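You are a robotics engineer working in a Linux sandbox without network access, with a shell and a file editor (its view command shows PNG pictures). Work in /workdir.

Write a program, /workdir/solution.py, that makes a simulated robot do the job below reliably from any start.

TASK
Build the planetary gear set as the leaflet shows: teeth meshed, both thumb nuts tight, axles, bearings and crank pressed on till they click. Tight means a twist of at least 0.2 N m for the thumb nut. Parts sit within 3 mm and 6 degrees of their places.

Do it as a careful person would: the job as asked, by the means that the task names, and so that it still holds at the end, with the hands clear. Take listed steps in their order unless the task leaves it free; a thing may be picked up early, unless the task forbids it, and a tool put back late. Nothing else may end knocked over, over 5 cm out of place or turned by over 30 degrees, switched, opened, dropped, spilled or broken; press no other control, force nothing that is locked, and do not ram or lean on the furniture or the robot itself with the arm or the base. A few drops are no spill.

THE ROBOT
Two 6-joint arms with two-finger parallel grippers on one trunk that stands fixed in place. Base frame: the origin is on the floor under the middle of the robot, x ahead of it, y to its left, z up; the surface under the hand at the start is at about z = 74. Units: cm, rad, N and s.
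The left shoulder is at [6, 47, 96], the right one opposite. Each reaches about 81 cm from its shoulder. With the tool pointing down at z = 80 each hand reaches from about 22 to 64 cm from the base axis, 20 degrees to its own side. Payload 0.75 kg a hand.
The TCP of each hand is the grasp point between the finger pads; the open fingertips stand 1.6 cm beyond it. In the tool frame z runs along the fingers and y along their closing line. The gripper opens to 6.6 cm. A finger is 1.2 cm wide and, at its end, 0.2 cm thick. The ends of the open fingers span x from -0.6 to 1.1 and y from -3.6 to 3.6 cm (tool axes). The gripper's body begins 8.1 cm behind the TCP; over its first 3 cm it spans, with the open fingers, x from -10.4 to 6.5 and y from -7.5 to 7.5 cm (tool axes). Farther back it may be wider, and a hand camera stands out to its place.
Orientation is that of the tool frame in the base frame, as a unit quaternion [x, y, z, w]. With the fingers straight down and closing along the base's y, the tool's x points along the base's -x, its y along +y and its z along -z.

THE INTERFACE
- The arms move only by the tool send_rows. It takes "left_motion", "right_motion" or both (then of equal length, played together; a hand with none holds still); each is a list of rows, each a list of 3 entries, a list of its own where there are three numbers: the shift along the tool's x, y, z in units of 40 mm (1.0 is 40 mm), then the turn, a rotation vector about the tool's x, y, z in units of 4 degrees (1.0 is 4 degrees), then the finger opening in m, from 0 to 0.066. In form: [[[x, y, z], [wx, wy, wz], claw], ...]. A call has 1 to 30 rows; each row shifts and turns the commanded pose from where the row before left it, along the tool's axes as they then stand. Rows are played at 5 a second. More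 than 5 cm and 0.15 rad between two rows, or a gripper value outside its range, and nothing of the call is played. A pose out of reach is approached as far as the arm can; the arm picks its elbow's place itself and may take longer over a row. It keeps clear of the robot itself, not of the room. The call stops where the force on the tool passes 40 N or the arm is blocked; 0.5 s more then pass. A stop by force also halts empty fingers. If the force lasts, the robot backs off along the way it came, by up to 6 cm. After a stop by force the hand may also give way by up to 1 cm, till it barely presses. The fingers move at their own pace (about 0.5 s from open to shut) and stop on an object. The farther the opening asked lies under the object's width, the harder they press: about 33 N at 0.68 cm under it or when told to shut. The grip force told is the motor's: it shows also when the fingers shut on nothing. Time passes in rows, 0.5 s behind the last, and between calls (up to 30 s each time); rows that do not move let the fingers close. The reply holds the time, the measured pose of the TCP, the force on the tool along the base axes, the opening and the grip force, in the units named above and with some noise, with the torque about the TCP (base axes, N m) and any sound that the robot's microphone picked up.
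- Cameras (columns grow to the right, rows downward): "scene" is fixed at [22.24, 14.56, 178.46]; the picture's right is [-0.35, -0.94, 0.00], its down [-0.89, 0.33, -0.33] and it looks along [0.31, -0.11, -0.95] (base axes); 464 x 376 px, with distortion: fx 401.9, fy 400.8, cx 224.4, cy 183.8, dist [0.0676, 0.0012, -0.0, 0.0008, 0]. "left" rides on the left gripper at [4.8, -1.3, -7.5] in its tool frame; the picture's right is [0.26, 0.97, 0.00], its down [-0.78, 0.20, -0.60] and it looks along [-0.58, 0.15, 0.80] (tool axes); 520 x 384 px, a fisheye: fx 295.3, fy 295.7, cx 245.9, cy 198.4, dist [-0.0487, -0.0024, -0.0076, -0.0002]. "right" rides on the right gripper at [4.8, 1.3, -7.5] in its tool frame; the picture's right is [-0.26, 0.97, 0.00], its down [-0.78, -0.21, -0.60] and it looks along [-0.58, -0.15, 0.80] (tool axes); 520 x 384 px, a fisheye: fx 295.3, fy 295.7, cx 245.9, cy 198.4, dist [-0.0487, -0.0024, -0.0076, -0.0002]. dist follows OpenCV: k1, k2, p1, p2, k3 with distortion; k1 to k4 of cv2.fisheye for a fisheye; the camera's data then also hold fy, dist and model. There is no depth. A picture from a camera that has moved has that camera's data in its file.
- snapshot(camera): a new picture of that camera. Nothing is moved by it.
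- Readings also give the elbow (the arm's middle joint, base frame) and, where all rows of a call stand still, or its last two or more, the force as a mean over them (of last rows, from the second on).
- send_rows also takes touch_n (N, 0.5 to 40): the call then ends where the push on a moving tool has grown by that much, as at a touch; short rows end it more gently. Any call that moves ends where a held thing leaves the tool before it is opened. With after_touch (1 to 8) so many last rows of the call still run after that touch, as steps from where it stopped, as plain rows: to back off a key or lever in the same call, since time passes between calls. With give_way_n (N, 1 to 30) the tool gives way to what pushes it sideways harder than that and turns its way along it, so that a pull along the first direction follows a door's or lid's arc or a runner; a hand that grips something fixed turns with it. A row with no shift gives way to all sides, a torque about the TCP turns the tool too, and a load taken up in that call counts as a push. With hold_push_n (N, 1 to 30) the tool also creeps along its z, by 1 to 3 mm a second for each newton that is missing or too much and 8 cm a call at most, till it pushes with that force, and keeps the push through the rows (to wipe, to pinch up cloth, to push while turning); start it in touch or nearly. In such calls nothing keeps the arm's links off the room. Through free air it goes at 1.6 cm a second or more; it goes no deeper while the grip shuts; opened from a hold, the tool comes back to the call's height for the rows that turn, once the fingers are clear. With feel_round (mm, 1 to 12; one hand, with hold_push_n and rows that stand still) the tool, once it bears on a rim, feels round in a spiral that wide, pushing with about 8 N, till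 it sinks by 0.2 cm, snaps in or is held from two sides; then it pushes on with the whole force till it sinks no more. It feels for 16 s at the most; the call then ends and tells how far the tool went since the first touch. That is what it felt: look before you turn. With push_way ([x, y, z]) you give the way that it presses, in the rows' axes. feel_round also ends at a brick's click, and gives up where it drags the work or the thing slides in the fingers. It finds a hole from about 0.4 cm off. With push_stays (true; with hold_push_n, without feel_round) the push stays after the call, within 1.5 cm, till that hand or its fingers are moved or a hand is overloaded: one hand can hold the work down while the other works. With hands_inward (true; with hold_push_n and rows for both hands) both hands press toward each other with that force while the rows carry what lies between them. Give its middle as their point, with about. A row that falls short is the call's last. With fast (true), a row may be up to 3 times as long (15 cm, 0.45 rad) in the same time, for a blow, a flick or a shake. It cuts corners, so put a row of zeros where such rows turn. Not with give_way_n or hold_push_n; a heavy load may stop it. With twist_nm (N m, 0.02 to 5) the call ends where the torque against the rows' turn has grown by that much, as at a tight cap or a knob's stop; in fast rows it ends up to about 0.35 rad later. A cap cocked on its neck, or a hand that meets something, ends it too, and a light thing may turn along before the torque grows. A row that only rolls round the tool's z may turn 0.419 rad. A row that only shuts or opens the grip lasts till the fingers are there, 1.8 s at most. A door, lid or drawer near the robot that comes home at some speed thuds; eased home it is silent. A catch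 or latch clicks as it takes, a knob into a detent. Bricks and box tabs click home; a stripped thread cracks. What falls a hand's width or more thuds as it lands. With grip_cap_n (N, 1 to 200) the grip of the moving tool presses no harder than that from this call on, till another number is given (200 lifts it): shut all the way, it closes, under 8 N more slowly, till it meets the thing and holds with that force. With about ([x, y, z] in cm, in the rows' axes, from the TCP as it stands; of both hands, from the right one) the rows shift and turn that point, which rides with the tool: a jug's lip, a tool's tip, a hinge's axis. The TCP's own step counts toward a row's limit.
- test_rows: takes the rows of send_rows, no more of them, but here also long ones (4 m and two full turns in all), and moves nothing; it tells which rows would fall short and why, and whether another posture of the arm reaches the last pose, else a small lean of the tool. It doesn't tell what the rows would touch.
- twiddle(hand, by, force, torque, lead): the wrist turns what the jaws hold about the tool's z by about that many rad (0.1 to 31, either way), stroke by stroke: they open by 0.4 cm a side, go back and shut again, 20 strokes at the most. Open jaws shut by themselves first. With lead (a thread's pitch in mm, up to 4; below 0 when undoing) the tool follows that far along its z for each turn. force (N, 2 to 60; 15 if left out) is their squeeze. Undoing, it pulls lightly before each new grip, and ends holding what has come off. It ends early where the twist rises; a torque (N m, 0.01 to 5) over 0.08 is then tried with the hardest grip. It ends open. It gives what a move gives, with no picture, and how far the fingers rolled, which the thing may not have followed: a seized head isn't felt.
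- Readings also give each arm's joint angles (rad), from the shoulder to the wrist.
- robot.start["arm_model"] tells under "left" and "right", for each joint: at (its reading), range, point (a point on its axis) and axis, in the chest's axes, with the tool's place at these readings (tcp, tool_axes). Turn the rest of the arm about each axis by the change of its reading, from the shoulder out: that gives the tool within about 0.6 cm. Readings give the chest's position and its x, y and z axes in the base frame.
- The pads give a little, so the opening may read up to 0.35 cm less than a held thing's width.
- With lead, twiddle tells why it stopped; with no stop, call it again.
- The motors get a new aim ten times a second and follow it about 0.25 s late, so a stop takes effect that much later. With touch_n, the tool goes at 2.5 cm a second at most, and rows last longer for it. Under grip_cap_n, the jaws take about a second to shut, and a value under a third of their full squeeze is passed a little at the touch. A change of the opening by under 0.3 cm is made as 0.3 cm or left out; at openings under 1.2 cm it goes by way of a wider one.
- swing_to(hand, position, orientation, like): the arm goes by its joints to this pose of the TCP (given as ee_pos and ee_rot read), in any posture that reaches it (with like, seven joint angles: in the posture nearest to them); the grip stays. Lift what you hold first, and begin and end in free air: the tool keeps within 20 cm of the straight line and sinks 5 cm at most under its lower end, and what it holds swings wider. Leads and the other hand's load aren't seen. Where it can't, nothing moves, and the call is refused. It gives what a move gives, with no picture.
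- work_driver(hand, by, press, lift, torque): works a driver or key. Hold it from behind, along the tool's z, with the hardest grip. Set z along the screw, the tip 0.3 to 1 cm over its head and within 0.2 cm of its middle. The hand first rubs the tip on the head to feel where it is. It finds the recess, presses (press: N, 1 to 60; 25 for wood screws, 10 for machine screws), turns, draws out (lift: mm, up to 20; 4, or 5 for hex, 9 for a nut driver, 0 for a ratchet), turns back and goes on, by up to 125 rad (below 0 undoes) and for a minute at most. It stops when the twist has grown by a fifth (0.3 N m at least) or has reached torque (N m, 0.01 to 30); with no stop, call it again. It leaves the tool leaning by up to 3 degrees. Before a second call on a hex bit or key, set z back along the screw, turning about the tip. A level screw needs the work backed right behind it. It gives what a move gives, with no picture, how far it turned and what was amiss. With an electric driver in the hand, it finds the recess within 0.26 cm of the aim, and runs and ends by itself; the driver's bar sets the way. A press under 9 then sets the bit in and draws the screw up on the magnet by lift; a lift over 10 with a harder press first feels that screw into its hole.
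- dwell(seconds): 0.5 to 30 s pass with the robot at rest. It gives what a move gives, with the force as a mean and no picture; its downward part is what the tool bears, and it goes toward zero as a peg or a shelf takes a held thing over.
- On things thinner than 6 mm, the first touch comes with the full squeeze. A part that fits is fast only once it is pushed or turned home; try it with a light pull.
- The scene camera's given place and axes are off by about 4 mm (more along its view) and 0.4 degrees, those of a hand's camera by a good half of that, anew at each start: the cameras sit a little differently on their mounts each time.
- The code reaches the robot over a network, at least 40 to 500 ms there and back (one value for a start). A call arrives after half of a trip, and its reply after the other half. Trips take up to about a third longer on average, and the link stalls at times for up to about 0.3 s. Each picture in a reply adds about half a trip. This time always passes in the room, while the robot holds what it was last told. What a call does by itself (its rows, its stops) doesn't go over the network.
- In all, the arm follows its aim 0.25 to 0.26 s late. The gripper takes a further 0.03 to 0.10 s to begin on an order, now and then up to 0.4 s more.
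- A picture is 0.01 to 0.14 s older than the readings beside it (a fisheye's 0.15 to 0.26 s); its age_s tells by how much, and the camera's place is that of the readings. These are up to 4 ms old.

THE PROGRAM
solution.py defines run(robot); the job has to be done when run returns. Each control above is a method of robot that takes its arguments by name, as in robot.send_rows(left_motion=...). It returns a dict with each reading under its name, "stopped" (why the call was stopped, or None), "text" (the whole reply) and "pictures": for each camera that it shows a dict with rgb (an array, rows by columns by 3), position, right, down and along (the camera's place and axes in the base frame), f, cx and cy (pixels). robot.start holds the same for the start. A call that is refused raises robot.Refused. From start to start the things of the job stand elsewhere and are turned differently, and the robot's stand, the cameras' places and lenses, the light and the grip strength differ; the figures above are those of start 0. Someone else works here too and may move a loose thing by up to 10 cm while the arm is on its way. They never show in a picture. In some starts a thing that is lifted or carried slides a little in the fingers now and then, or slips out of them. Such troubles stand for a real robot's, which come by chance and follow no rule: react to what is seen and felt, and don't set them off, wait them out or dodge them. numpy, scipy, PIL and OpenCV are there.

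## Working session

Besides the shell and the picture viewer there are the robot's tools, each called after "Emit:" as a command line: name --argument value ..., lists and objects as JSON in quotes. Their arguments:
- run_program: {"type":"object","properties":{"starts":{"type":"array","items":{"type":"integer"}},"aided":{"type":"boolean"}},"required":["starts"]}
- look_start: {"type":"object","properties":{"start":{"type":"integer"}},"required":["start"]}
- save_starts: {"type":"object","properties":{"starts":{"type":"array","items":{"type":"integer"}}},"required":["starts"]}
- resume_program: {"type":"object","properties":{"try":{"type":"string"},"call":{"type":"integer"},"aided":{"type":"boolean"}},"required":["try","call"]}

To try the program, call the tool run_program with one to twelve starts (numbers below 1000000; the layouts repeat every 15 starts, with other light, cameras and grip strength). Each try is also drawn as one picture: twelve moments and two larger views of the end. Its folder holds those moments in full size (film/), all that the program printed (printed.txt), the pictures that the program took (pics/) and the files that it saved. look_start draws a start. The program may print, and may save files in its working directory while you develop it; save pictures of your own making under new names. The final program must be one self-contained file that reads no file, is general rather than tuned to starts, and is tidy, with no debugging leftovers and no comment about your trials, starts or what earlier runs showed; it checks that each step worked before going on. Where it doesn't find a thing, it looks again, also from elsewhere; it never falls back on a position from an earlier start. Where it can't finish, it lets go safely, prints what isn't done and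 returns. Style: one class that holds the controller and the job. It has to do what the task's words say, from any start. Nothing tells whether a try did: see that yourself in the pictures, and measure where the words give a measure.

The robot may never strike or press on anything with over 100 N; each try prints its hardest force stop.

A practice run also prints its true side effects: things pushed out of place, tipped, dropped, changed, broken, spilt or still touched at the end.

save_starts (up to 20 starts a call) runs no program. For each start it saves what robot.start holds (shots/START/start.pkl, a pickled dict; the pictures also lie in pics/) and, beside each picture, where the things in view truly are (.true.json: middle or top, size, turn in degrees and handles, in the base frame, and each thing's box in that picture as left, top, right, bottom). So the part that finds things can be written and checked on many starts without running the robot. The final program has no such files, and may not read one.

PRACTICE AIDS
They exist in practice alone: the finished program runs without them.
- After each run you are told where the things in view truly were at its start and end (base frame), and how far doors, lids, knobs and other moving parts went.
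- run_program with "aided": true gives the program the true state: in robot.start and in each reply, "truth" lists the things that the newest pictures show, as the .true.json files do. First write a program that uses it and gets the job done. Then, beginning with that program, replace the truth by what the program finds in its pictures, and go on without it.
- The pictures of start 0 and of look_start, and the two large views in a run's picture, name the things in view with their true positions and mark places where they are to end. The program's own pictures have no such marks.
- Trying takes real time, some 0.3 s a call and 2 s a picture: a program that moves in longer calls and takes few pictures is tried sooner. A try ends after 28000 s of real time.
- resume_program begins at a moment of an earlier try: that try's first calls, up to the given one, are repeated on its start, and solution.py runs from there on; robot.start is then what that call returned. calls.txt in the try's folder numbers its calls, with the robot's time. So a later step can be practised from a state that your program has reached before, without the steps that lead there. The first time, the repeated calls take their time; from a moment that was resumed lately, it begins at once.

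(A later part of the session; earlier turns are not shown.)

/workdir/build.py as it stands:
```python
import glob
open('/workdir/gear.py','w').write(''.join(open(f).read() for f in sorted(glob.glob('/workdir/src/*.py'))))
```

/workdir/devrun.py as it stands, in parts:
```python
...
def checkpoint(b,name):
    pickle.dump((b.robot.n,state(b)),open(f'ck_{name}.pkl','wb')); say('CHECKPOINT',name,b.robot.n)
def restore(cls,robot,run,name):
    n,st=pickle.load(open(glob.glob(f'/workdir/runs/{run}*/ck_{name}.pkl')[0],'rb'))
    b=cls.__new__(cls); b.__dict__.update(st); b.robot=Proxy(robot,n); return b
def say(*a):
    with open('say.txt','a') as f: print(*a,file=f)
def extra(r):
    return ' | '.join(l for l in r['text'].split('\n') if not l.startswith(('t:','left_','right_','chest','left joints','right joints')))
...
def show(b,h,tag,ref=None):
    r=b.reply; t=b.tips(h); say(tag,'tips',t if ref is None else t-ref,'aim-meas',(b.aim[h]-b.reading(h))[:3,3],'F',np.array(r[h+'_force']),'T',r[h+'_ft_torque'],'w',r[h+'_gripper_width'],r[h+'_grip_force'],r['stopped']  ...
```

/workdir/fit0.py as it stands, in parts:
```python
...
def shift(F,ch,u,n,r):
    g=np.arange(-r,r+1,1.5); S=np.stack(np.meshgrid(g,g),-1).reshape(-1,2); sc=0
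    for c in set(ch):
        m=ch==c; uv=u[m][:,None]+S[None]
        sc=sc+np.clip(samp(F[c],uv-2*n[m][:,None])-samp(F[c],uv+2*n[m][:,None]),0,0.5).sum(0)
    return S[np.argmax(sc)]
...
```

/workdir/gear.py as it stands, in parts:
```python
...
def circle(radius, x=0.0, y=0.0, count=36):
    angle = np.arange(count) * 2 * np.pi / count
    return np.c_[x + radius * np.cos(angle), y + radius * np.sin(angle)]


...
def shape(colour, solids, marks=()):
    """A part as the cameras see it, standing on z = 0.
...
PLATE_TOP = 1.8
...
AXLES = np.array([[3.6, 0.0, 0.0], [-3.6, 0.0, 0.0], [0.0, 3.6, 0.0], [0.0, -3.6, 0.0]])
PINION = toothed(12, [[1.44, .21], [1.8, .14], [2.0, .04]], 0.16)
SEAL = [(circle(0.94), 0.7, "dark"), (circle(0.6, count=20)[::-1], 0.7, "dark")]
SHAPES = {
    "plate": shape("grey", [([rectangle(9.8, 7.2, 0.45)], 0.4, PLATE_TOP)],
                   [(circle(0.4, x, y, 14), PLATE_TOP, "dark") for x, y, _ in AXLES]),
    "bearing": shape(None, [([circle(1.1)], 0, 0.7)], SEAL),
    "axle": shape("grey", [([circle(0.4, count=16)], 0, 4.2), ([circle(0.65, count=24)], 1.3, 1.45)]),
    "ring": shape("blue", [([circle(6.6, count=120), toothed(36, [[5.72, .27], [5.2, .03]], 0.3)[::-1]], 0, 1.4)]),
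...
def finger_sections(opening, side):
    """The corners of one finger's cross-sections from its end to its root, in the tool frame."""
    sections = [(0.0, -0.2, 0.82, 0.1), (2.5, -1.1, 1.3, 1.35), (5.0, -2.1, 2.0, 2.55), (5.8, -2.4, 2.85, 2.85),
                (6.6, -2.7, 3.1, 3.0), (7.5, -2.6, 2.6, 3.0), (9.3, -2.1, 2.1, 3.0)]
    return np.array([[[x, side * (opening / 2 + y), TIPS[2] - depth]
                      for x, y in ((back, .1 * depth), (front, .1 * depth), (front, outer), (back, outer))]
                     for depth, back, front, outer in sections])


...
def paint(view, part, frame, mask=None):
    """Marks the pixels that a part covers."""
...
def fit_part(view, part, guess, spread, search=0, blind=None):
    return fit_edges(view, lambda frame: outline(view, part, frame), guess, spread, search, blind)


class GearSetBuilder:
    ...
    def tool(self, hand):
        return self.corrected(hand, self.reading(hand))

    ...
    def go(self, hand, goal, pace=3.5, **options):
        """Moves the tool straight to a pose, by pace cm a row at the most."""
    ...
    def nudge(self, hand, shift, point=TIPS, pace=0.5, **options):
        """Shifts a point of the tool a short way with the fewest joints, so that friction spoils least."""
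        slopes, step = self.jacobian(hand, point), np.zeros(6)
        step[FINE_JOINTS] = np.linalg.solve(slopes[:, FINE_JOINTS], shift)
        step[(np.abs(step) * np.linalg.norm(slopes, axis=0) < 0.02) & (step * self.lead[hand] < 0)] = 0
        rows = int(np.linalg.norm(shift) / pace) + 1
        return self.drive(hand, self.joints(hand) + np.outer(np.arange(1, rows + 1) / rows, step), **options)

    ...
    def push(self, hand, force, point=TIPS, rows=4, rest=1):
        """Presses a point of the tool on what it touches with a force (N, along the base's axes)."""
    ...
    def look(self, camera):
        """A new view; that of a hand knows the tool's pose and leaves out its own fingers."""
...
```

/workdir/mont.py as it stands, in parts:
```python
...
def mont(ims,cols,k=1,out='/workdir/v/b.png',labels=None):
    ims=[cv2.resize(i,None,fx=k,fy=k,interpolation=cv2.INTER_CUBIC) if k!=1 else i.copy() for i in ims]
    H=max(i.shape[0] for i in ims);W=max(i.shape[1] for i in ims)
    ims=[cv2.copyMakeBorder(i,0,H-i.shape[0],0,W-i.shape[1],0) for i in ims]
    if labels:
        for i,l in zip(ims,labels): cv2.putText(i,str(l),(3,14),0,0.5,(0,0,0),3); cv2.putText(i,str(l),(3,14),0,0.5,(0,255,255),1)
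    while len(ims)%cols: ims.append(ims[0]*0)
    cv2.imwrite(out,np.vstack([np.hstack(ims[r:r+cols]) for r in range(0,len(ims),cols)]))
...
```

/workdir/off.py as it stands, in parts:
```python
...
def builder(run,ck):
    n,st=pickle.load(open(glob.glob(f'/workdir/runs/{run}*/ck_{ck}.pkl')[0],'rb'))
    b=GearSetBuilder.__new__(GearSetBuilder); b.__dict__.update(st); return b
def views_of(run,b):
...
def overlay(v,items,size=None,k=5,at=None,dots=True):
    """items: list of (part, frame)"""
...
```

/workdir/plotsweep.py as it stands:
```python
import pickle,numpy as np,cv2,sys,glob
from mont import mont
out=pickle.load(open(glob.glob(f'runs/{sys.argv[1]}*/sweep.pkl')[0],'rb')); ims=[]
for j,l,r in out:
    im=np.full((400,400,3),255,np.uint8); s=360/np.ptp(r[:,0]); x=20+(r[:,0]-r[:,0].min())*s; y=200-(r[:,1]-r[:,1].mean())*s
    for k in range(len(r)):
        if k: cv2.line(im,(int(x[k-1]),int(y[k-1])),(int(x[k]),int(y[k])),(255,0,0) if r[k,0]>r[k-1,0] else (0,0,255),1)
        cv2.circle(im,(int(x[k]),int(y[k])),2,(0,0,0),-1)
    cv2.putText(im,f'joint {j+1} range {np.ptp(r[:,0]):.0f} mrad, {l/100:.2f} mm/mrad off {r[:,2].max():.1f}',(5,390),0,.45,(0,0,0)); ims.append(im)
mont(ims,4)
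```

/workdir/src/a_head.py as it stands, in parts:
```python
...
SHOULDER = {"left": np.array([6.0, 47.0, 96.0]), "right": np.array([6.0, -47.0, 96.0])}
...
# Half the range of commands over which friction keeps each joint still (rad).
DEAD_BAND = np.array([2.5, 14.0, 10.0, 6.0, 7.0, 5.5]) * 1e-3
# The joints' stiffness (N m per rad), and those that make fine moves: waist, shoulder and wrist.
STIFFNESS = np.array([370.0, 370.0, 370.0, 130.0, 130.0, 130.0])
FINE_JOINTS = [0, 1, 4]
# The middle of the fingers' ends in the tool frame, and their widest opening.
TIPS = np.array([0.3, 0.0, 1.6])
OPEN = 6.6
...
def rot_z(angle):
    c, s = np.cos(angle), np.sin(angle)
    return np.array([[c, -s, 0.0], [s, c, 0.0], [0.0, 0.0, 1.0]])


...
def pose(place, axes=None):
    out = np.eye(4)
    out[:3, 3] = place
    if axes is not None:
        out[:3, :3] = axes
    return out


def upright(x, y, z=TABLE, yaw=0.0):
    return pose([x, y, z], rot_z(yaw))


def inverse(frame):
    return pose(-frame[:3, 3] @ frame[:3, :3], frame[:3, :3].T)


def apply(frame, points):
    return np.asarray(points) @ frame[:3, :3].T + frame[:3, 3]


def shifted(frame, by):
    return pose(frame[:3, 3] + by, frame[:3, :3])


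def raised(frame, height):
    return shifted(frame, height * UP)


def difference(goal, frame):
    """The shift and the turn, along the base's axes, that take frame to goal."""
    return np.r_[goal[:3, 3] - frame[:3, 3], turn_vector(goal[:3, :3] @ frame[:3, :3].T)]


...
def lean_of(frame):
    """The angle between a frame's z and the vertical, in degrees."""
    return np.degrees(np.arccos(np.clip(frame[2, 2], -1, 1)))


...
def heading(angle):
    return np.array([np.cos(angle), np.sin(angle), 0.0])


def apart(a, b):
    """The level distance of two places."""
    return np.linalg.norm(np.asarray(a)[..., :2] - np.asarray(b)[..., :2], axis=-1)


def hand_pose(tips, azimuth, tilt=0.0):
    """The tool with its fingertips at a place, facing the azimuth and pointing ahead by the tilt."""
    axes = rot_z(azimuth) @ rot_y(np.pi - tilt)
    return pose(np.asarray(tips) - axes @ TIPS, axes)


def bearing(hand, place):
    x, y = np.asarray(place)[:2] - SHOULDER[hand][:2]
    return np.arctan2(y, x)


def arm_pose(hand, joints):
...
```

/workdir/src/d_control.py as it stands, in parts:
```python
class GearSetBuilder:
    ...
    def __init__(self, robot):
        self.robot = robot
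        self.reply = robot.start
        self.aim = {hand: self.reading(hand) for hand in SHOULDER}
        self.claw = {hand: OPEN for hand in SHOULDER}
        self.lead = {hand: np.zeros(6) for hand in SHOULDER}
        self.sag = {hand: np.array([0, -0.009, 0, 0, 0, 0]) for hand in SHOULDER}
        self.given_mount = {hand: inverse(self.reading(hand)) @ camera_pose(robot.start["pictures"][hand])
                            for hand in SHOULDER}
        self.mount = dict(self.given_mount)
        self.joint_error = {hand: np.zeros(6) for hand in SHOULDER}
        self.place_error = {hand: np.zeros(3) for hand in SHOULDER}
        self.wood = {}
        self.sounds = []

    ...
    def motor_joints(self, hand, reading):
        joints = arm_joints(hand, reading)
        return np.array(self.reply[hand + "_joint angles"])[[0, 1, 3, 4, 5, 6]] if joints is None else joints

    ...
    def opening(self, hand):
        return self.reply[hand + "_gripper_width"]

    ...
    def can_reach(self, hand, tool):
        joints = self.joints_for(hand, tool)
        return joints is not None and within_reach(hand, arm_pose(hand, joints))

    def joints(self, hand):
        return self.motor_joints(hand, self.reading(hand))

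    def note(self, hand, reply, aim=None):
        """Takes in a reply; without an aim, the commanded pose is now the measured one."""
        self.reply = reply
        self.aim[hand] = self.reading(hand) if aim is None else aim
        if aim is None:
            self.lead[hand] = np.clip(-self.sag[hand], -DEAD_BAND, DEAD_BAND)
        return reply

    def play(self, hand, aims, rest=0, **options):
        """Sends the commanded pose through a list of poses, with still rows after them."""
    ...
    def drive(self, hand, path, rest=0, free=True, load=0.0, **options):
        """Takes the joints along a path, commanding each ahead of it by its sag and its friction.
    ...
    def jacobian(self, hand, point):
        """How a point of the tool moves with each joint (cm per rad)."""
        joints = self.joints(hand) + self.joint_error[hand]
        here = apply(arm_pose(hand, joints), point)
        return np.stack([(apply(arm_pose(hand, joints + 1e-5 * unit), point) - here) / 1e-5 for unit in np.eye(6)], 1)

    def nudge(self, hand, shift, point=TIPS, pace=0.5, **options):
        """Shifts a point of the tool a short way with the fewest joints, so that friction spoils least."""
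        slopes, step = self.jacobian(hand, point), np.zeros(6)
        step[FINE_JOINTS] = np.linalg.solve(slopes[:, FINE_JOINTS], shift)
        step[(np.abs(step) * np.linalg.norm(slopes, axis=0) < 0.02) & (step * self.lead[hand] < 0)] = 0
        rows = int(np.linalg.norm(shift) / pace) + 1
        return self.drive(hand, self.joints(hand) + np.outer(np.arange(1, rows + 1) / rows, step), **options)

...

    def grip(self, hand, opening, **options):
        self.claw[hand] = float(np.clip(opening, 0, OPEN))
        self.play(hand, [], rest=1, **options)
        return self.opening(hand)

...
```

Emit:
resume_program --try "010_start2" --call 37

```text
start 2: the program ran to its end; ended at 283 s after 148 calls; force stops 0; side effects: none; picture: runs/014_start2/film.png
truly, at the start (base frame, cm): gear set base middle [50.0, -13.8, 77.9], turned -110.0 degrees; planet gear middle [37.4, 21.2, 75.3], turned -95.0 degrees; planet gear middle [45.0, 30.6, 75.3], turned -100.0 degrees; planet gear middle [47.0, 20.1, 75.3], turned -78.0 degrees; planet gear middle [52.9, 29.1, 75.3], turned -85.0 degrees; ring gear middle [49.7, 7.8, 74.7], turned -100.0 degrees; sun gear middle [61.5, -37.0, 78.5], turned -102.0 degrees; bridge bar middle [64.1, 15.4, 74.5], turned -81.0 degrees; spacer sleeve middle [63.4, -18.9, 75.7], turned -90.0 degrees; spacer sleeve middle [52.9, -38.1, 75.7], turned -95.0 degrees; shaft collar middle [46.3, -31.9, 74.5], turned -112.0 degrees; planet axle middle [66.3, -36.5, 76.3], turned -102.0 degrees; planet axle middle [65.4, -40.6, 76.3], turned -102.0 degrees; planet axle middle [64.6, -44.7, 76.3], turned -102.0 degrees; planet axle middle [63.8, -48.8, 76.3], turned -102.0 degrees; ball bearing middle [60.3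, -42.9, 76.5], turned -102.0 degrees
truly, at the end (base frame, cm): gear set base middle [50.0, -13.8, 77.9], turned -110.0 degrees; planet gear middle [37.4, 21.2, 75.3], turned -95.0 degrees; planet gear middle [45.0, 30.6, 75.3], turned -100.0 degrees; planet gear middle [47.0, 20.1, 75.3], turned -78.0 degrees; planet gear middle [52.9, 29.1, 75.3], turned -85.0 degrees; ring gear middle [49.7, 7.8, 74.7], turned -100.0 degrees; sun gear middle [61.5, -37.0, 78.5], turned -102.0 degrees; bridge bar middle [64.1, 15.4, 74.5], turned -81.0 degrees; spacer sleeve middle [63.4, -18.9, 75.7], turned -90.0 degrees; spacer sleeve middle [52.9, -38.1, 75.7], turned -95.0 degrees; shaft collar middle [46.3, -31.9, 74.5], turned -112.0 degrees; planet axle middle [66.3, -36.5, 76.3], turned -102.0 degrees; planet axle middle [65.4, -40.6, 76.3], turned -102.0 degrees; planet axle middle [64.6, -44.7, 76.3], turned -102.0 degrees; planet axle middle [63.8, -48.8, 76.3], turned -102.0 degrees; ball bearing middle [60.3, -42.9, 76.5], turned -102.0 degrees
```

```bash
cd /workdir && python3 plotsweep.py 014
```

```text
(no output)
```

View /workdir/v/b.png

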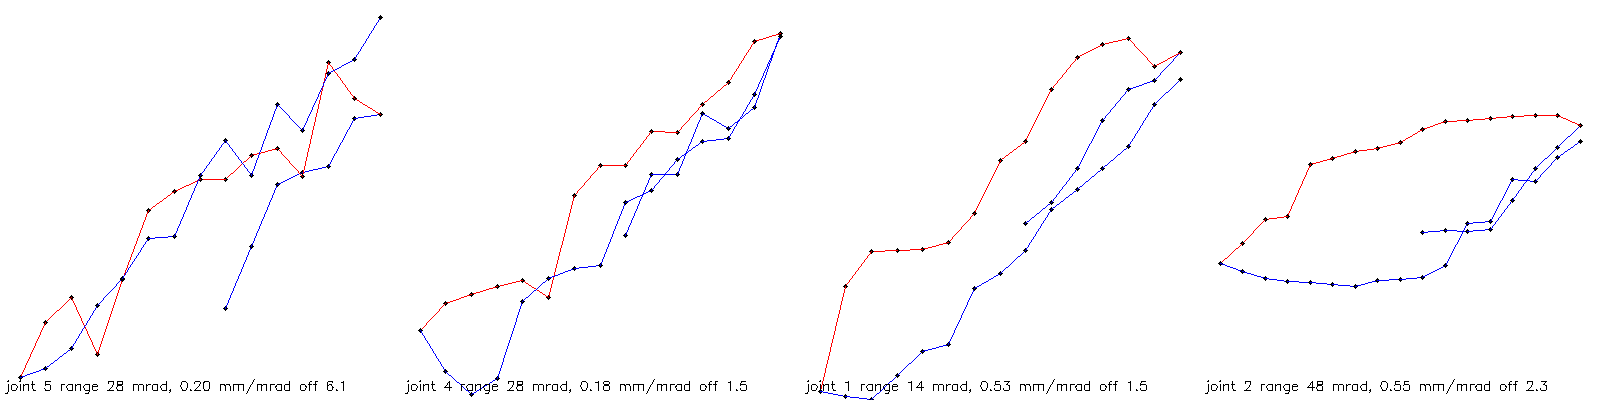

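```bash
cd /workdir; python3 - <<'EOF'
s=open('/workdir/src/a_head.py').read()
s=s.replace("np.array([2.5, 14.0, 10.0, 6.0, 7.0, 5.5]) * 1e-3","np.array([2.3, 14.0, 7.5, 3.5, 4.0, 4.0]) * 1e-3")
open('/workdir/src/a_head.py','w').write(s)
EOF
python3 build.py; cat > solution.py <<'EOF'
import sys; sys.path.insert(0,'/workdir')
from gear import *
from devrun import *
def run(robot):
    b=restore(GearSetBuilder,robot,'011','above'); h='right'; pl=b.plate; c=apply(pl,[0,0,PLATE_TOP])+[-.03,0,.12]; az=bearing(h,c); R=rot_z(az); pt=b.held[:3,3]
    def e(): return (10*(apply(b.tool(h),pt)-c)@R).round(1)
    for off in ([0,0],[0,0],[.1,0],[-.1,0],[0,.1],[0,-.1],[.2,0],[-.2,0],[0,.2],[0,-.2],[-.3,0]):
        g=c+R@np.r_[off,0]; b.go(h,raised(b.tool(h),2.),pace=1.5); G=hand_pose(g,az); G=shifted(G,g-apply(G,pt)); b.go(h,raised(G,1.0),pace=.5); log=[e()]
        for hh in (.7,.4,.15):
            m=g+[0,0,hh]-apply(b.tool(h),pt); m[2]=min(m[2],0); b.nudge(h,m,pt,pace=.12); log.append(e())
        m=g+[0,0,-.3]-apply(b.tool(h),pt); b.nudge(h,m,pt,pace=.12,free=False); log.append(e()); F=b.reply[h+'_force'][2]
        b.push(h,np.array([0,0,-4.]),pt); log.append(e())
        say(off,*log,F,b.reply[h+'_force'][2],extra(b.reply))
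        if off in([0,0],[-.1,0]): b.look(h)
        b.push(h,np.zeros(3),pt)
EOF
```

```text
(no output)
```

Emit:
resume_program --try "011_start2" --call 132

```text
start 2: the program ran to its end; ended at 381 s after 94 calls; force stops 0; side effects: pg bearing0 is still touched; picture: runs/015_start2/film.png
truly, at the start (base frame, cm): gear set base middle [50.0, -13.8, 77.9], turned -110.0 degrees; planet gear middle [37.4, 21.2, 75.3], turned -95.0 degrees; planet gear middle [45.0, 30.6, 75.3], turned -100.0 degrees; planet gear middle [47.0, 20.1, 75.3], turned -78.0 degrees; planet gear middle [52.9, 29.1, 75.3], turned -85.0 degrees; ring gear middle [49.7, 7.8, 74.7], turned -100.0 degrees; sun gear middle [61.5, -37.0, 78.5], turned -102.0 degrees; bridge bar middle [64.1, 15.4, 74.5], turned -81.0 degrees; spacer sleeve middle [63.4, -18.9, 75.7], turned -90.0 degrees; spacer sleeve middle [52.9, -38.1, 75.7], turned -95.0 degrees; shaft collar middle [46.3, -31.9, 74.5], turned -112.0 degrees; planet axle middle [66.3, -36.5, 76.3], turned -102.0 degrees; planet axle middle [65.4, -40.6, 76.3], turned -102.0 degrees; planet axle middle [64.6, -44.7, 76.3], turned -102.0 degrees; planet axle middle [63.8, -48.8, 76.3], turned -102.0 degrees; ball bearing middle [60.3, -42.9, 76.5], turned -102.0 degrees
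truly, at the end (base frame, cm): gear set base middle [50.2, -13.7, 77.9], turned -110.0 degrees; planet gear middle [37.4, 21.2, 75.3], turned -95.0 degrees; planet gear middle [45.0, 30.6, 75.3], turned -100.0 degrees; planet gear middle [47.0, 20.1, 75.3], turned -78.0 degrees; planet gear middle [52.9, 29.1, 75.3], turned -85.0 degrees; ring gear middle [49.7, 7.8, 74.7], turned -100.0 degrees; sun gear middle [61.5, -37.0, 78.5], turned -102.0 degrees; bridge bar middle [64.1, 15.4, 74.5], turned -81.0 degrees; spacer sleeve middle [63.4, -18.9, 75.7], turned -90.0 degrees; spacer sleeve middle [52.9, -38.1, 75.7], turned -95.0 degrees; shaft collar middle [46.3, -31.9, 74.5], turned -112.0 degrees; planet axle middle [66.3, -36.5, 76.3], turned -102.0 degrees; planet axle middle [65.4, -40.6, 76.3], turned -102.0 degrees; planet axle middle [64.6, -44.7, 76.3], turned -102.0 degrees; planet axle middle [63.7, -48.8, 76.3], turned -102.0 degrees; ball bearing middle [50.2, -13.7, 75.9], turned -68.0 degrees
```

```bash
cd /workdir && cat runs/015*/say.txt; python3 mont.py 015 3 2.4 -3: 150 60 370 220
```

```text
[0, 0] [-1.5 -2.9 12.4] [-0.4 -0.7  7.6] [-1.5 -0.3  2.7] [0.4 0.2 1.1] [2.3 0.7 0.3] [2.5 0.8 0.2] 1.3 7.2 
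[0, 0] [-0.7  1.4 14.2] [-2.   0.5  5.9] [ 1.3 -0.3  3.6] [ 0.1 -0.4  3.2] [ 1.  -0.2 -0. ] [ 1.1 -0.3 -0. ] 8.1 7.8 
[0.1, 0] [ 3.3 -0.4 14.8] [ 2.1 -0.4  7.7] [ 0.5 -0.3  3.8] [0.8 0.2 2.3] [1.  0.3 0. ] [ 1.6  0.3 -0.1] 6.8 8.2 
[-0.1, 0] [-0.3  0.4 11.3] [-2.3 -0.9  6. ] [-1.6 -0.5  5.5] [ 1.3 -0.   3.5] [ 0.8  0.4 -0. ] [ 1.   0.4 -0.1] 6.2 10.0 
[0, 0.1] [ 3.2  0.4 15.1] [0.3 1.9 9. ] [-0.   1.6  3.4] [1.5 0.9 3.3] [1.5 0.7 0.1] [ 1.6  0.7 -0. ] 5.8 8.7 
[0, -0.1] [-0.7 -1.2 13. ] [ 0.2 -1.1  7.8] [-0.2 -1.   1.7] [-0.1 -1.1  1.6] [-0.7 -1.2  0.1] [-0.5 -1.2  0.1] 4.2 5.8 
[0.2, 0] [ 4.2 -1.1 15.7] [4.8 0.1 8.1] [0.8 0.3 4. ] [ 2.9 -0.1  1.5] [3.7 0.1 0.2] [3.6 0.1 0.1] 3.6 6.2 
[-0.2, 0] [-1.9 -0.1 10.4] [-4.   0.1  6.8] [-2.7  0.1  6.6] [-2.6  0.1  0.8] [-0.5  0.8 -3.4] [-0.4  0.7 -3.5] 4.6 11.1 
[0, 0.2] [ 1.4  1.1 14.6] [3.1 1.1 9.5] [-1.7  1.7  2.9] [-0.6  2.1  1.1] [0.8 2.2 0.3] [1.7 2.1 0.1] 5.1 7.3 
[0, -0.2] [-0.5 -1.7 12.8] [-0.9 -1.9  6.7] [-2.2 -1.9  1.8] [ 0.7 -2.  -0. ] [ 0.9 -2.1 -0. ] [ 0.9 -2.1 -0. ] 3.7 3.6 
[-0.3, 0] [-2.7 -2.  10.2] [-2.7 -0.2 10. ] [-5.  -0.   2.8] [-4.1  0.2  2.1] [-0.2  0.3 -0.7] [-0.3  0.5 -2. ] 1.0 2.0 
3
```

View /workdir/v/b.png

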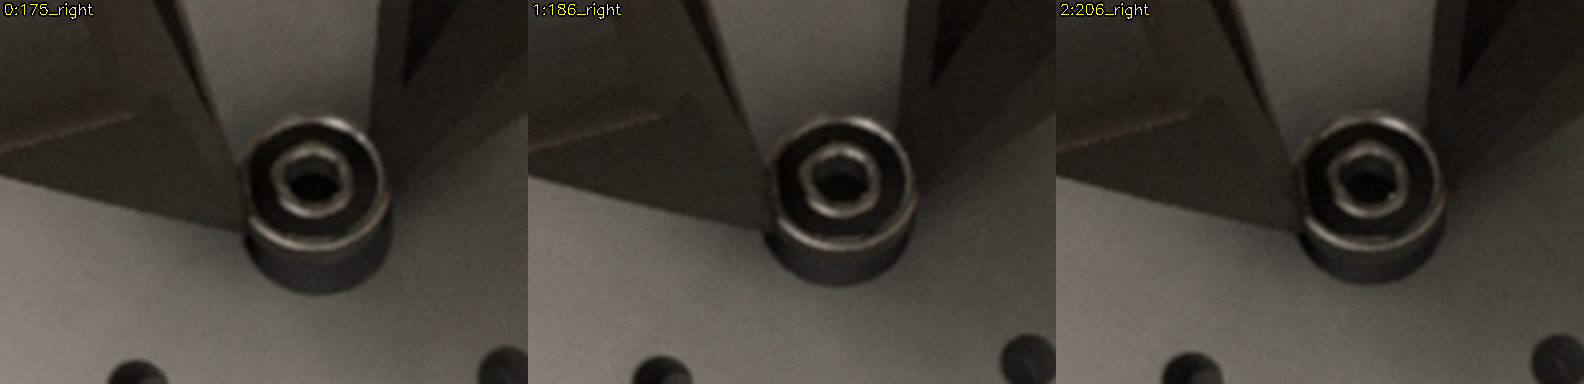

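```bash
cd /workdir && cat > an1.py <<'EOF'
from off import *
b=builder('011','above'); ims=[]; part=SHAPES['bearing']; R=rot_z(bearing('right',b.plate[:3,3]))
plate=dict(SHAPES['plate']); plate['marks']=plate['marks']+[(circle(1.12),1.8,'dark')]
for run,idx in (('011',[5,6]),('015',[0,1,2])):
  V=views_of(run,b)
  for i in idx:
    v=V[i](); g=v['tool']@b.held
    f,s,n,I=fit_part(v,SHAPES['plate'],b.plate,(.3,.3,.3,.01,.01,.01),0,paint(v,part,g))
    g2,s2,n2,_=fit_part(v,part,g,(.2,.2,.2,.05,.05,1e-3),4)
    c=apply(f,[0,0,1.8])
    print(run,i,'plate',round(s,2),n,10*difference(f,b.plate)[:3]@R,1e3*difference(f,b.plate)[3:]@R,'sd',10*np.sqrt(np.diag(np.linalg.inv(I)))[:3],'held',(inverse(v['tool'])@g2)[:3,3],round(lean_of(g2),1),'rel',10*(g2[:3,3]-c)@R,10*(g[:3,3]-c)@R)
    cyl=shape('grey',[([circle(1.1)],0,.7)],SEAL+[(circle(1.1),.7,'dark')])
    ims.append(overlay(v,[(cyl,g2),(plate,f)],size=55))
mont(ims,5)
EOF
python3 an1.py
```

```text
011 5 plate 0.89 80 [-0.16  0.49  1.17] [6.5  1.47 1.09] sd [0.05 0.07 0.11] held [0.37 0.03 2.08] 0.9 rel [-1.37 -0.32 14.21] [-2.03 -0.15 15.18]
011 6 plate 0.89 79 [-0.23  0.24  1.01] [6.73 1.42 1.67] sd [0.05 0.06 0.1 ] held [0.37 0.03 2.08] 1.6 rel [-0.23 -0.18  7.61] [-0.87 -0.07  8.56]
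015 0 plate 0.88 66 [-0.37  0.57  0.79] [6.15 2.86 0.19] sd [0.05 0.06 0.09] held [0.36 0.03 2.1 ] 0.5 rel [ 3.89  0.26 -0.57] [3.11 0.46 0.59]
015 1 plate 0.86 69 [-0.32  0.55  0.87] [6.59 1.8  0.65] sd [0.05 0.07 0.09] held [0.34 0.03 2.11] 0.3 rel [ 2.34 -0.75 -0.65] [ 1.47 -0.56  0.63]
015 2 plate 0.88 68 [-0.24  0.47  0.86] [6.7  1.82 1.32] sd [0.05 0.06 0.09] held [0.37 0.03 2.06] 0.5 rel [ 2.11  0.03 -0.15] [1.49 0.2  0.55]
```

View /workdir/v/b.png

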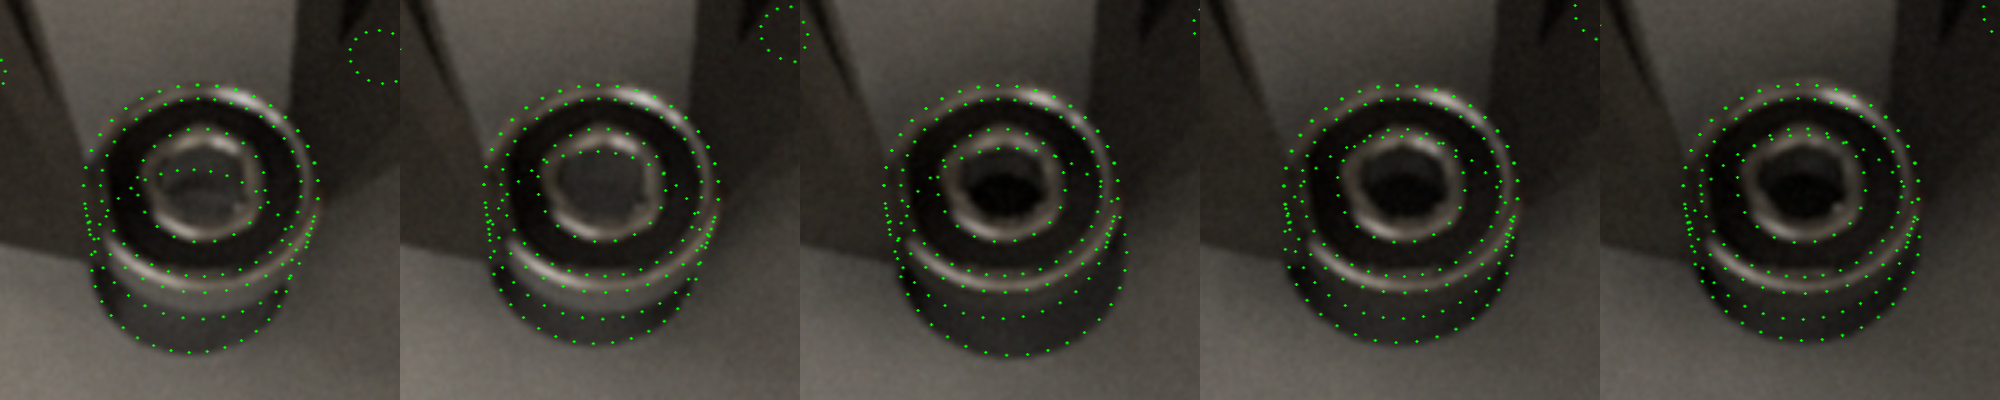

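```bash
cd /workdir
python3 - <<'EOF'
s=open('/workdir/src/a_head.py').read()
s=s.replace("TIPS = np.array([0.3, 0.0, 1.6])","TIPS = np.array([0.3, 0.0, 1.7])")
open('/workdir/src/a_head.py','w').write(s)
s=open('/workdir/src/b_shapes.py').read()
s=s.replace("TIPS[2] - depth]","1.6 - depth]")
s=s.replace('''"axle": shape("grey", [([circle(0.4, count=16)], 0, 4.2), ([circle(0.65, count=24)], 1.3, 1.45)]),''','''"axle": shape(None, [([circle(0.4, count=16)], 0, 4.2), ([circle(0.65, count=24)], 1.3, 1.45)],
                  [(circle(0.65, count=24), 1.4, "grey"), (circle(0.39, count=16), 4.12, "grey")]),''')
s=s.replace('''PINION =''','''# Where the parts stand in their rack, whose x runs along the row of axles.
RACK = {"axle": [[x, 0.0, 0.2] for x in (6.3, 2.1, -2.1, -6.3)], "sun": [[-4.8, -4.6, 0.8]],
        "bearing": [[1.2, -4.6, 2.2], [6.2, -4.6, 2.2]]}
# How far above its foot each part is taken, and its width there.
GRIPS = {"bearing": (0.4, 2.2), "axle": (1.9, 0.8), "ring": (0.5, 1.3), "planet": (1.6, 1.8), "sun": (2.2, 1.8),
         "sleeve": (1.7, 1.8), "bridge": (0.3, 3.2), "nut": (0.25, 2.85), "collar": (0.4, 1.55),
         "crank": (0.45, 5.25), "knob": (1.6, 1.5)}
PINION =''')
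open('/workdir/src/b_shapes.py','w').write(s)
s=open('/workdir/src/d_control.py').read()
a=s.index('    def nudge('); z=s.index('    def grip(')
s=s[:a]+'''    def nudge(self, hand, shift, point=TIPS, wiggle=0.02, **options):
        """Shifts a point of the tool a short way with the fewest joints, rolling to and fro to keep them loose."""
        slopes, step = self.jacobian(hand, point), np.zeros(6)
        step[FINE_JOINTS] = np.linalg.solve(slopes[:, FINE_JOINTS], shift)
        step[(np.abs(step) * np.linalg.norm(slopes, axis=0) < 0.025) & (step * self.lead[hand] < 0)] = 0
        if step[1] * self.lead[hand][1] < 0 and abs(shift[2]) < 0.1:
            step[1] = 0
        path = self.joints(hand) + np.outer([0.3, 0.6, 0.85, 1.0], step)
        path[:, 5] += wiggle * np.array([1, 0, -1, 0])
        return self.drive(hand, path, **options)

    def push(self, hand, force, point=TIPS, wiggle=0.0):
        """Presses a point of the tool straight down on what it touches; gives the point's height."""
        torque = -force * self.jacobian(hand, point)[2] / 100
        self.lead[hand] = np.clip(torque / 1.5, -1, 1) * 0.85 * DEAD_BAND
        before = self.motor_joints(hand, self.aim[hand])
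        command = self.joints(hand) + self.sag[hand] + self.lead[hand] + torque / STIFFNESS
        path = before + np.outer([0.35, 0.7, 1, 1, 1, 1], command - before)
        path[:, 5] += wiggle * np.array([0.5, 1, 0, -1, -0.5, 0])
        self.play(hand, [arm_pose(hand, joints) for joints in path])
        return apply(self.tool(hand), point)[2]

'''+s[z:]
s=s.replace('''        self.reply = reply
        self.aim[hand] = self''','''        self.reply = reply
        self.clicks += "click" in reply["text"].lower()
        self.aim[hand] = self''').replace("self.sounds = []","self.clicks = 0")
open('/workdir/src/d_control.py','w').write(s)
EOF
cat > src/e_hand.py <<'EOF'

    # ------------------------------------------------------------ handling

    def load(self, hand):
        return self.reply[hand + "_force"][2]

    def travel(self, hand, goal, height):
        """Goes to a pose by way of a safe height of the fingertips."""
        tool = self.tool(hand)
        for stage in (tool, goal) if apart(tool[:3, 3], goal[:3, 3]) > 1.5 else ():
            lack = height - apply(stage, TIPS)[2]
            if lack > 0.5:
                self.go(hand, raised(stage, lack))
        self.go(hand, goal, pace=2.5)

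    def come_down(self, hand, point, place, within=0.1):
        """Brings a point of the tool down to a place, in steps that correct its way."""
        for _ in range(7):
            miss = place - apply(self.tool(hand), point)
            if miss[2] > -within and np.hypot(*miss[:2]) < 0.2:
                break
            self.nudge(hand, np.r_[miss[:2], min(miss[2] * (0.6 if miss[2] < -0.3 else 0.85), 0)], point)
        return place - apply(self.tool(hand), point)

    def rub_in(self, hand, point, mouth, depth=0.2, force=4.0, wiggle=0.03):
        """Lowers a point into a mouth; while it bears on the rim, it is rubbed toward and round the middle."""
        sag, free, rubs = self.sag[hand], self.load(hand), 0
        for _ in range(26):
            miss = mouth - apply(self.tool(hand), point)
            if miss[2] > depth or rubs > 16:
                break
            load = self.load(hand) - free
            side = miss[:2]
            if load > 2:
                rubs += 1
                side = side + 0.018 * max(rubs - 4, 0) * heading(1.1 * rubs)[:2]
                side *= np.clip(np.linalg.norm(side), 0.1, 0.2) / (np.linalg.norm(side) + 1e-9)
            down = min(max(-0.6 * miss[2], 0.25), (force - load) / 10)
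            self.nudge(hand, np.r_[side, -down], point, wiggle)
            self.trace("rub", 10 * (mouth - apply(self.tool(hand), point)) @ -rot_z(bearing(hand, mouth)), self.reply[hand + "_force"])
        self.sag[hand] = sag
        return miss[2] > depth

    def slide_down(self, hand, point, height, wiggle=0.04):
        """Runs a part that is on its way in down to a height, working it loose where it sticks."""
        line, free, tries = self.tool(hand), 1.5, 0
        start = apply(line, point)[2]
        while tries < 5:
            now = apply(self.tool(hand), point)[2]
            if now > height + 0.3 and self.load(hand) - free < 5:
                self.go(hand, raised(line, max(now - 1.2, height + 0.05) - start), pace=0.4, free=False)
            else:
                self.push(hand, 3 + tries, point, wiggle * (1 + tries))
            after = apply(self.tool(hand), point)[2]
            self.trace("slide", 10 * (apply(self.tool(hand), point) - np.r_[apply(line, point)[:2], height]), self.reply[hand + "_force"])
            if after < height + 0.12:
                break
            tries += after > now - 0.05
        return after - height

    def press_home(self, hand, point=TIPS):
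        """Presses harder and harder till something clicks."""
        clicks = self.clicks
        for force in (8, 14, 20, 26, 31, 35):
            z = self.push(hand, force, point)
            self.trace("press", force, z, self.reply[hand + "_force"], self.clicks)
            if self.clicks > clicks or self.reply["stopped"]:
                break
        return self.clicks > clicks

    def trace(self, *words):
        pass
EOF
python3 build.py
cat > solution.py <<'EOF'
import sys; sys.path.insert(0,'/workdir')
from gear import *
from devrun import *
def run(robot):
    b=restore(GearSetBuilder,robot,'010','cal'); b.sag={h:np.array([0,-.009,0,0,0,0]) for h in SHOULDER}; b.clicks=0
    b.trace=lambda *a: say('   ',*[np.round(x,1) if isinstance(x,(np.ndarray,list)) else x for x in a],extra(b.reply))
    h='right'; pl=b.plate; rack=upright(65.03-.75,-42.65-.75,74,np.radians(-102-1.2))
    def take(kind,f,tilt):
        part=SHAPES[kind]; gh,w=GRIPS[kind]; c=f[:3,3]; az=bearing(h,c)+(0.45 if kind=='axle' and c[1]>-43 else 0)*0
        b.claw[h]=OPEN; b.travel(h,hand_pose(c+[0,0,gh+5],az,tilt),86); v=b.look(h)
        g,s,n,_=fit_part(v,part,f,(1,1,.1,.005,.005,1e-3),20); say(kind,'far',s,n,g[:3,3]-c); f=g; c=f[:3,3]
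        b.claw[h]=w+1.8; b.go(h,hand_pose(c+[0,0,gh+1.2],az,tilt),pace=1.5); v=b.look(h)
        g,s,n,_=fit_part(v,part,f,(.5,.5,.1,.005,.005,1e-3),8); say('near',s,n,g[:3,3]-c); f=g; c=f[:3,3]
        say('down',b.come_down(h,TIPS,c+[0,0,gh])); b.grip(h,0); held=inverse(b.tool(h))@f; say('held',held[:3,3],b.opening(h)); held[1,3]=0
        b.go(h,raised(b.tool(h),2),pace=.6,free=False); show(b,h,'lift',c); return held
    def over(kind,held,local,tilt):
        part=SHAPES[kind]; pt=held[:3,3]; c=apply(b.plate,local); G=hand_pose(c,bearing(h,c),tilt); G=shifted(G,c-apply(G,pt))
        b.travel(h,raised(G,1.2),87); v=b.look(h)
        f,s,n,_=fit_part(v,SHAPES['plate'],b.plate,(.4,.4,.2,.01,.01,.02),8,paint(v,part,v['tool']@held)); say('plate',s,n,difference(f,b.plate)); b.plate=f
        g,s,n,_=fit_part(v,part,v['tool']@held,(.07,.07,.2,.02,.02,1e-3)); say('in hand',s,n,difference(g,v['tool']@held)); return apply(b.plate,local)
    held=take('bearing',rack@pose(RACK['bearing'][0]),0); c=over('bearing',held,[0,0,1.8],0); pt=held[:3,3]
    say(b.rub_in(h,pt,c)); b.push(h,5,pt); show(b,h,'in',c); b.push(h,0,pt); b.grip(h,3.4); b.go(h,raised(b.tool(h),2)); b.look(h)
    b.claw[h]=1.3; b.go(h,hand_pose(c+[0,0,1.3],bearing(h,c))); b.come_down(h,TIPS,c+[0,0,.5]); say(b.press_home(h)); show(b,h,'pressed',c); b.push(h,0)
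    b.go(h,raised(b.tool(h),3)); b.grip(h,OPEN); b.look(h); checkpoint(b,'bearing')
    for k in range(2):
        f=rack@pose(RACK['axle'][k]); tilt=0
        while not all(b.can_reach(h,hand_pose(f[:3,3]+[0,0,z],bearing(h,f[:3,3]),tilt)) for z in (2,12)): tilt+=.03
        say('tilt',tilt); held=take('axle',f,tilt); pt=held[:3,3]; c=over('axle',held,AXLES[2+k]+[0,0,1.8],tilt)
        say(b.rub_in(h,pt,c)); say(b.slide_down(h,pt,c[2]-1.3)); say(b.press_home(h,pt),apply(b.tool(h),pt)-c); b.push(h,0,pt); b.grip(h,2.6); b.go(h,raised(b.tool(h),4)); b.look(h)
    checkpoint(b,'axles')
EOF
```

```text
(no output)
```

Emit:
resume_program --try "010_start2" --call 37

```text
start 2: the program ran to its end; ended at 326 s after 140 calls; force stops 0; side effects: none; picture: runs/016_start2/film.png
truly, at the start (base frame, cm): gear set base middle [50.0, -13.8, 77.9], turned -110.0 degrees; planet gear middle [37.4, 21.2, 75.3], turned -95.0 degrees; planet gear middle [45.0, 30.6, 75.3], turned -100.0 degrees; planet gear middle [47.0, 20.1, 75.3], turned -78.0 degrees; planet gear middle [52.9, 29.1, 75.3], turned -85.0 degrees; ring gear middle [49.7, 7.8, 74.7], turned -100.0 degrees; sun gear middle [61.5, -37.0, 78.5], turned -102.0 degrees; bridge bar middle [64.1, 15.4, 74.5], turned -81.0 degrees; spacer sleeve middle [63.4, -18.9, 75.7], turned -90.0 degrees; spacer sleeve middle [52.9, -38.1, 75.7], turned -95.0 degrees; shaft collar middle [46.3, -31.9, 74.5], turned -112.0 degrees; planet axle middle [66.3, -36.5, 76.3], turned -102.0 degrees; planet axle middle [65.4, -40.6, 76.3], turned -102.0 degrees; planet axle middle [64.6, -44.7, 76.3], turned -102.0 degrees; planet axle middle [63.8, -48.8, 76.3], turned -102.0 degrees; ball bearing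 middle [60.3, -42.9, 76.5], turned -102.0 degrees
truly, at the end (base frame, cm): gear set base middle [50.1, -13.8, 77.9], turned -110.0 degrees; planet gear middle [37.4, 21.2, 75.3], turned -95.0 degrees; planet gear middle [45.0, 30.6, 75.3], turned -100.0 degrees; planet gear middle [47.0, 20.1, 75.3], turned -78.0 degrees; planet gear middle [52.9, 29.1, 75.3], turned -85.0 degrees; ring gear middle [49.7, 7.8, 74.7], turned -100.0 degrees; sun gear middle [61.4, -36.9, 78.5], turned -103.0 degrees; bridge bar middle [64.1, 15.4, 74.5], turned -81.0 degrees; spacer sleeve middle [63.4, -18.9, 75.7], turned -90.0 degrees; spacer sleeve middle [52.9, -38.1, 75.7], turned -95.0 degrees; shaft collar middle [46.3, -31.9, 74.5], turned -112.0 degrees; planet axle middle [66.2, -36.4, 76.3], turned -103.0 degrees; planet axle middle [65.3, -40.5, 76.3], turned -103.0 degrees; planet axle middle [46.7, -12.6, 76.7], turned -69.0 degrees; ball bearing middle [50.1, -13.8, 75.6], turned -66.0 degrees; thumb nut middle [41.7, -29.9, 74.7], turned -113.0 degrees
```

```bash
cd /workdir && cat runs/016*/say.txt; python3 mont.py 016 5 1.3 -13: 110 30 410 280
```

```text
bearing far 0.8392857142857143 47 [ 0.09 -0.12 -0.06]
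near 0.8214285714285714 46 [-0.09 -0.03  0.08]
down [-0.04  0.02  0.12]
held [0.35 0.02 1.97] 2.03
lift tips [0.27 0.01 2.33] aim-meas [0.42 0.04 1.65] F [ 3.2  0.5 -2.2] T [-0.03, -0.09, 0.0] w 2.03 33.0  
plate 0.8666666666666667 78 [-0.04  0.04  0.1   0.    0.    0.  ]
in hand 0.8297872340425532 39 [-0.01 -0.01 -0.   -0.   -0.01  0.  ]
    rub [-1.8 -1.1  4.7] [-3.  -1.7  0.8] 
    rub [-1.  -0.3  0.9] [-2.7 -2.4  0.7] 
    rub [ 1.4  0.7 -0.7] [-0.7 -1.9  1.9] 
    rub [ 0.6  0.6 -0.8] [-1.2 -1.   4.8] 
    rub [ 0.5  0.4 -0.7] [-1.8 -1.1  2.6] 
    rub [ 0.   0.  -1.4] [-5.4 -3.4  7. ] 
    rub [-1.4 -0.4 -0.8] [ 3.6  3.6 -1.4] 
    rub [-0.4 -0.2 -1.7] [-3.  -1.5  8.6] 
    rub [-0.7  0.  -1.3] [ 4.   3.2 -0.9] 
    rub [ 0.4 -0.1 -1.4] [-6.  -3.9  6.5] 
    rub [-0.  -0.2 -1. ] [ 4.7  2.7 -1.6] 
    rub [-0.1 -0.4 -1.4] [-4.4 -4.6  5.7] 
    rub [ 1.  -0.  -1.1] [1.8 1.5 2.8] 
    rub [ 0.9  0.1 -1.4] [-3.2 -2.  10. ] 
    rub [-1.8  0.2 -0.8] [ 1.2 -0.4 -2.3] 
    rub [ 0.3  0.5 -1.2] [-5.5 -4.5  4.4] 
    rub [ 0.1  0.6 -1.2] [-2.1 -2.5  4.4] 
    rub [-0.   0.6 -1.3] [-0.7 -0.4  6.3] 
    rub [-1.9 -0.1 -1.8] [ 0.6  1.6 -1.7] 
    rub [-0.7 -0.3 -2. ] [-8.9 -6.6  7.3] 
    rub [ 0.7 -0.2 -1.6] [-1.6  0.3  0.2] 
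    rub [ 1.1 -0.  -1.8] [-2.6 -0.3  8.2] 
    rub [ 0.8 -0.4 -1.4] [ 3.4  3.  -0.7] 
    rub [ 0.4 -0.1 -1.9] [-3.  -2.4  3.5] 
    rub [ 0.5 -0.2 -2.1] [-8.2 -5.9  6.3] 
True
in tips [0.07 0.04 0.03] aim-meas [-0.43 -0.17 -0.81] F [-4.1 -2.3  7.7] T [0.02, -0.1, 0.02] w 2.03 32.8  
    press 8 76.0686656349411 [2.2 1.5 8.6] 0 
    press 14 76.0499463942443 [-2.5 -1.5 13.2] 0 
    press 20 76.03848178173988 [ 0.5  0.1 18.2] 0 
    press 26 75.93879863109395 [ 2.6  1.2 23. ] 0 heard: snap
    press 31 75.92882693859761 [-1.2 -1.  24.9] 0 
    press 35 75.92877065644853 [-2.1 -1.3 29.1] 0 
False
pressed tips [-0.12 -0.06  0.02] aim-meas [-1.64 -1.12 -3.61] F [-2.1 -1.3 29.1] T [-0.01, -0.01, 0.05] w 1.35 0.0  
CHECKPOINT bearing 101
tilt 0
axle far 0.85 34 [ 0.24 -0.08 -0.08]
near 0.7 28 [-0.05  0.01 -0.  ]
down [ 0.06 -0.12  0.03]
held [ 0.05 -0.08  3.5 ] 0.67
lift tips [-0.29  0.11  3.59] aim-meas [ 0.5  -0.2   2.01] F [ 2.2 -0.4 -3.3] T [0.0, -0.13, -0.01] w 0.67 33.2  
plate 0.9801980198019802 99 [ 0.11  0.1  -0.02 -0.   -0.    0.  ]
in hand 0.36363636363636365 4 [-0.03 -0.02  0.04  0.   -0.02 -0.  ]
    rub [-1.2  0.3  6.2] [-0.5 -0.5  1.1] 
    rub [-0.4  0.3  1.9] [-1.1 -0.5  1.1] 
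    rub [ 0.   0.1 -1.6] [-1.  -0.2  0.4] 
    rub [-0.  -0.  -3.7] [-4.1 -1.9  0.6] 
True
    slide [-0.3 -0.2  1.9] [-3.1 -1.8  2.2] 
    slide [0.  0.1 1. ] [0.6 0.2 5.3] 
0.1024396680190165
    press 8 74.64122413031637 [-2.9 -1.7  8.8] 0 
    press 14 74.5315868352223 [ 5.   3.4 14.6] 0 heard: snap
    press 20 74.52155078894673 [ 4.2  2.5 18.4] 0 
    press 26 74.51245734077226 [-2.2 -1.2 20.4] 0 
    press 31 74.47243097154016 [ 1.4  1.1 22.4] 0 
    press 35 74.14684507021744 [ 5.3  3.6 22.5] 0 
False [-0.04 -0.03 -1.72]
tilt 0.06
axle far 0.825 33 [ 0.05  0.01 -0.04]
near 0.75 30 [-0.06 -0.    0.04]
down [-0.16 -0.02  0.1 ]
held [ 0.56 -0.02  3.47] 0.67
lift tips [0.06 0.04 3.49] aim-meas [ 0.54 -0.01  2.2 ] F [ 0.5  0.4 -2.8] T [-0.04, -0.15, -0.01] w 0.67 33.0  
plate 0.9777777777777777 88 [-0.09 -0.1  -0.03 -0.    0.   -0.  ]
in hand 0.16666666666666666 3 [-0.01 -0.   -0.1   0.   -0.   -0.  ]
    rub [-2.9  0.2  7.1] [-2.  -1.6  0.5] 
    rub [2.5 0.5 5. ] [-0.5 -1.1 -0.3] 
    rub [-2.4 -0.3  0.5] [-1.7 -2.2 -0.1] 
    rub [ 0.4 -0.3 -1.4] [-4.6 -4.2  8.4] 
    rub [-1.2  0.  -0.8] [ 0.1  0.5 -2. ] 
    rub [ 0.8  0.7 -0.6] [-4.  -3.8  5.6] 
    rub [-0.4  0.3 -1.4] [-0.7  0.   2.1] 
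    rub [ 0.1 -0.3 -4.4] [-2.4 -2.1  0.8] 
True
    slide [-0.4 -0.3  1.8] [-1.9 -1.1  7.4] 
    slide [-0.5 -0.4  1.8] [-0.8 -0.1  5.4] 
    slide [-0.7 -0.3  1.7] [-1.8 -1.7  6.4] 
    slide [-0.4 -0.3  1.5] [-1.1 -0.3 10.4] 
    slide [-0.4 -0.3  1.6] [-0.5 -0.2 10.2] 
    slide [-1.3 -0.5  0.3] [1.7 1.1 9.9] heard: snap
0.028718683535004175
    press 8 74.59285044702366 [-1.4 -1.4  9.9] 0 
    press 14 74.57974197515117 [-2.2 -2.  15.3] 0 
    press 20 74.56972167891836 [-1.2 -0.2 18.1] 0 
    press 26 74.48714482386876 [ 2.6  1.6 22.1] 0 
    press 31 74.33297821010618 [ 1.5  1.9 22.4] 0 
    press 35 74.19203691781696 [ 0.4  0.3 27.2] 0 
False [-0.1  -0.07 -1.68]
CHECKPOINT axles 177
14
```

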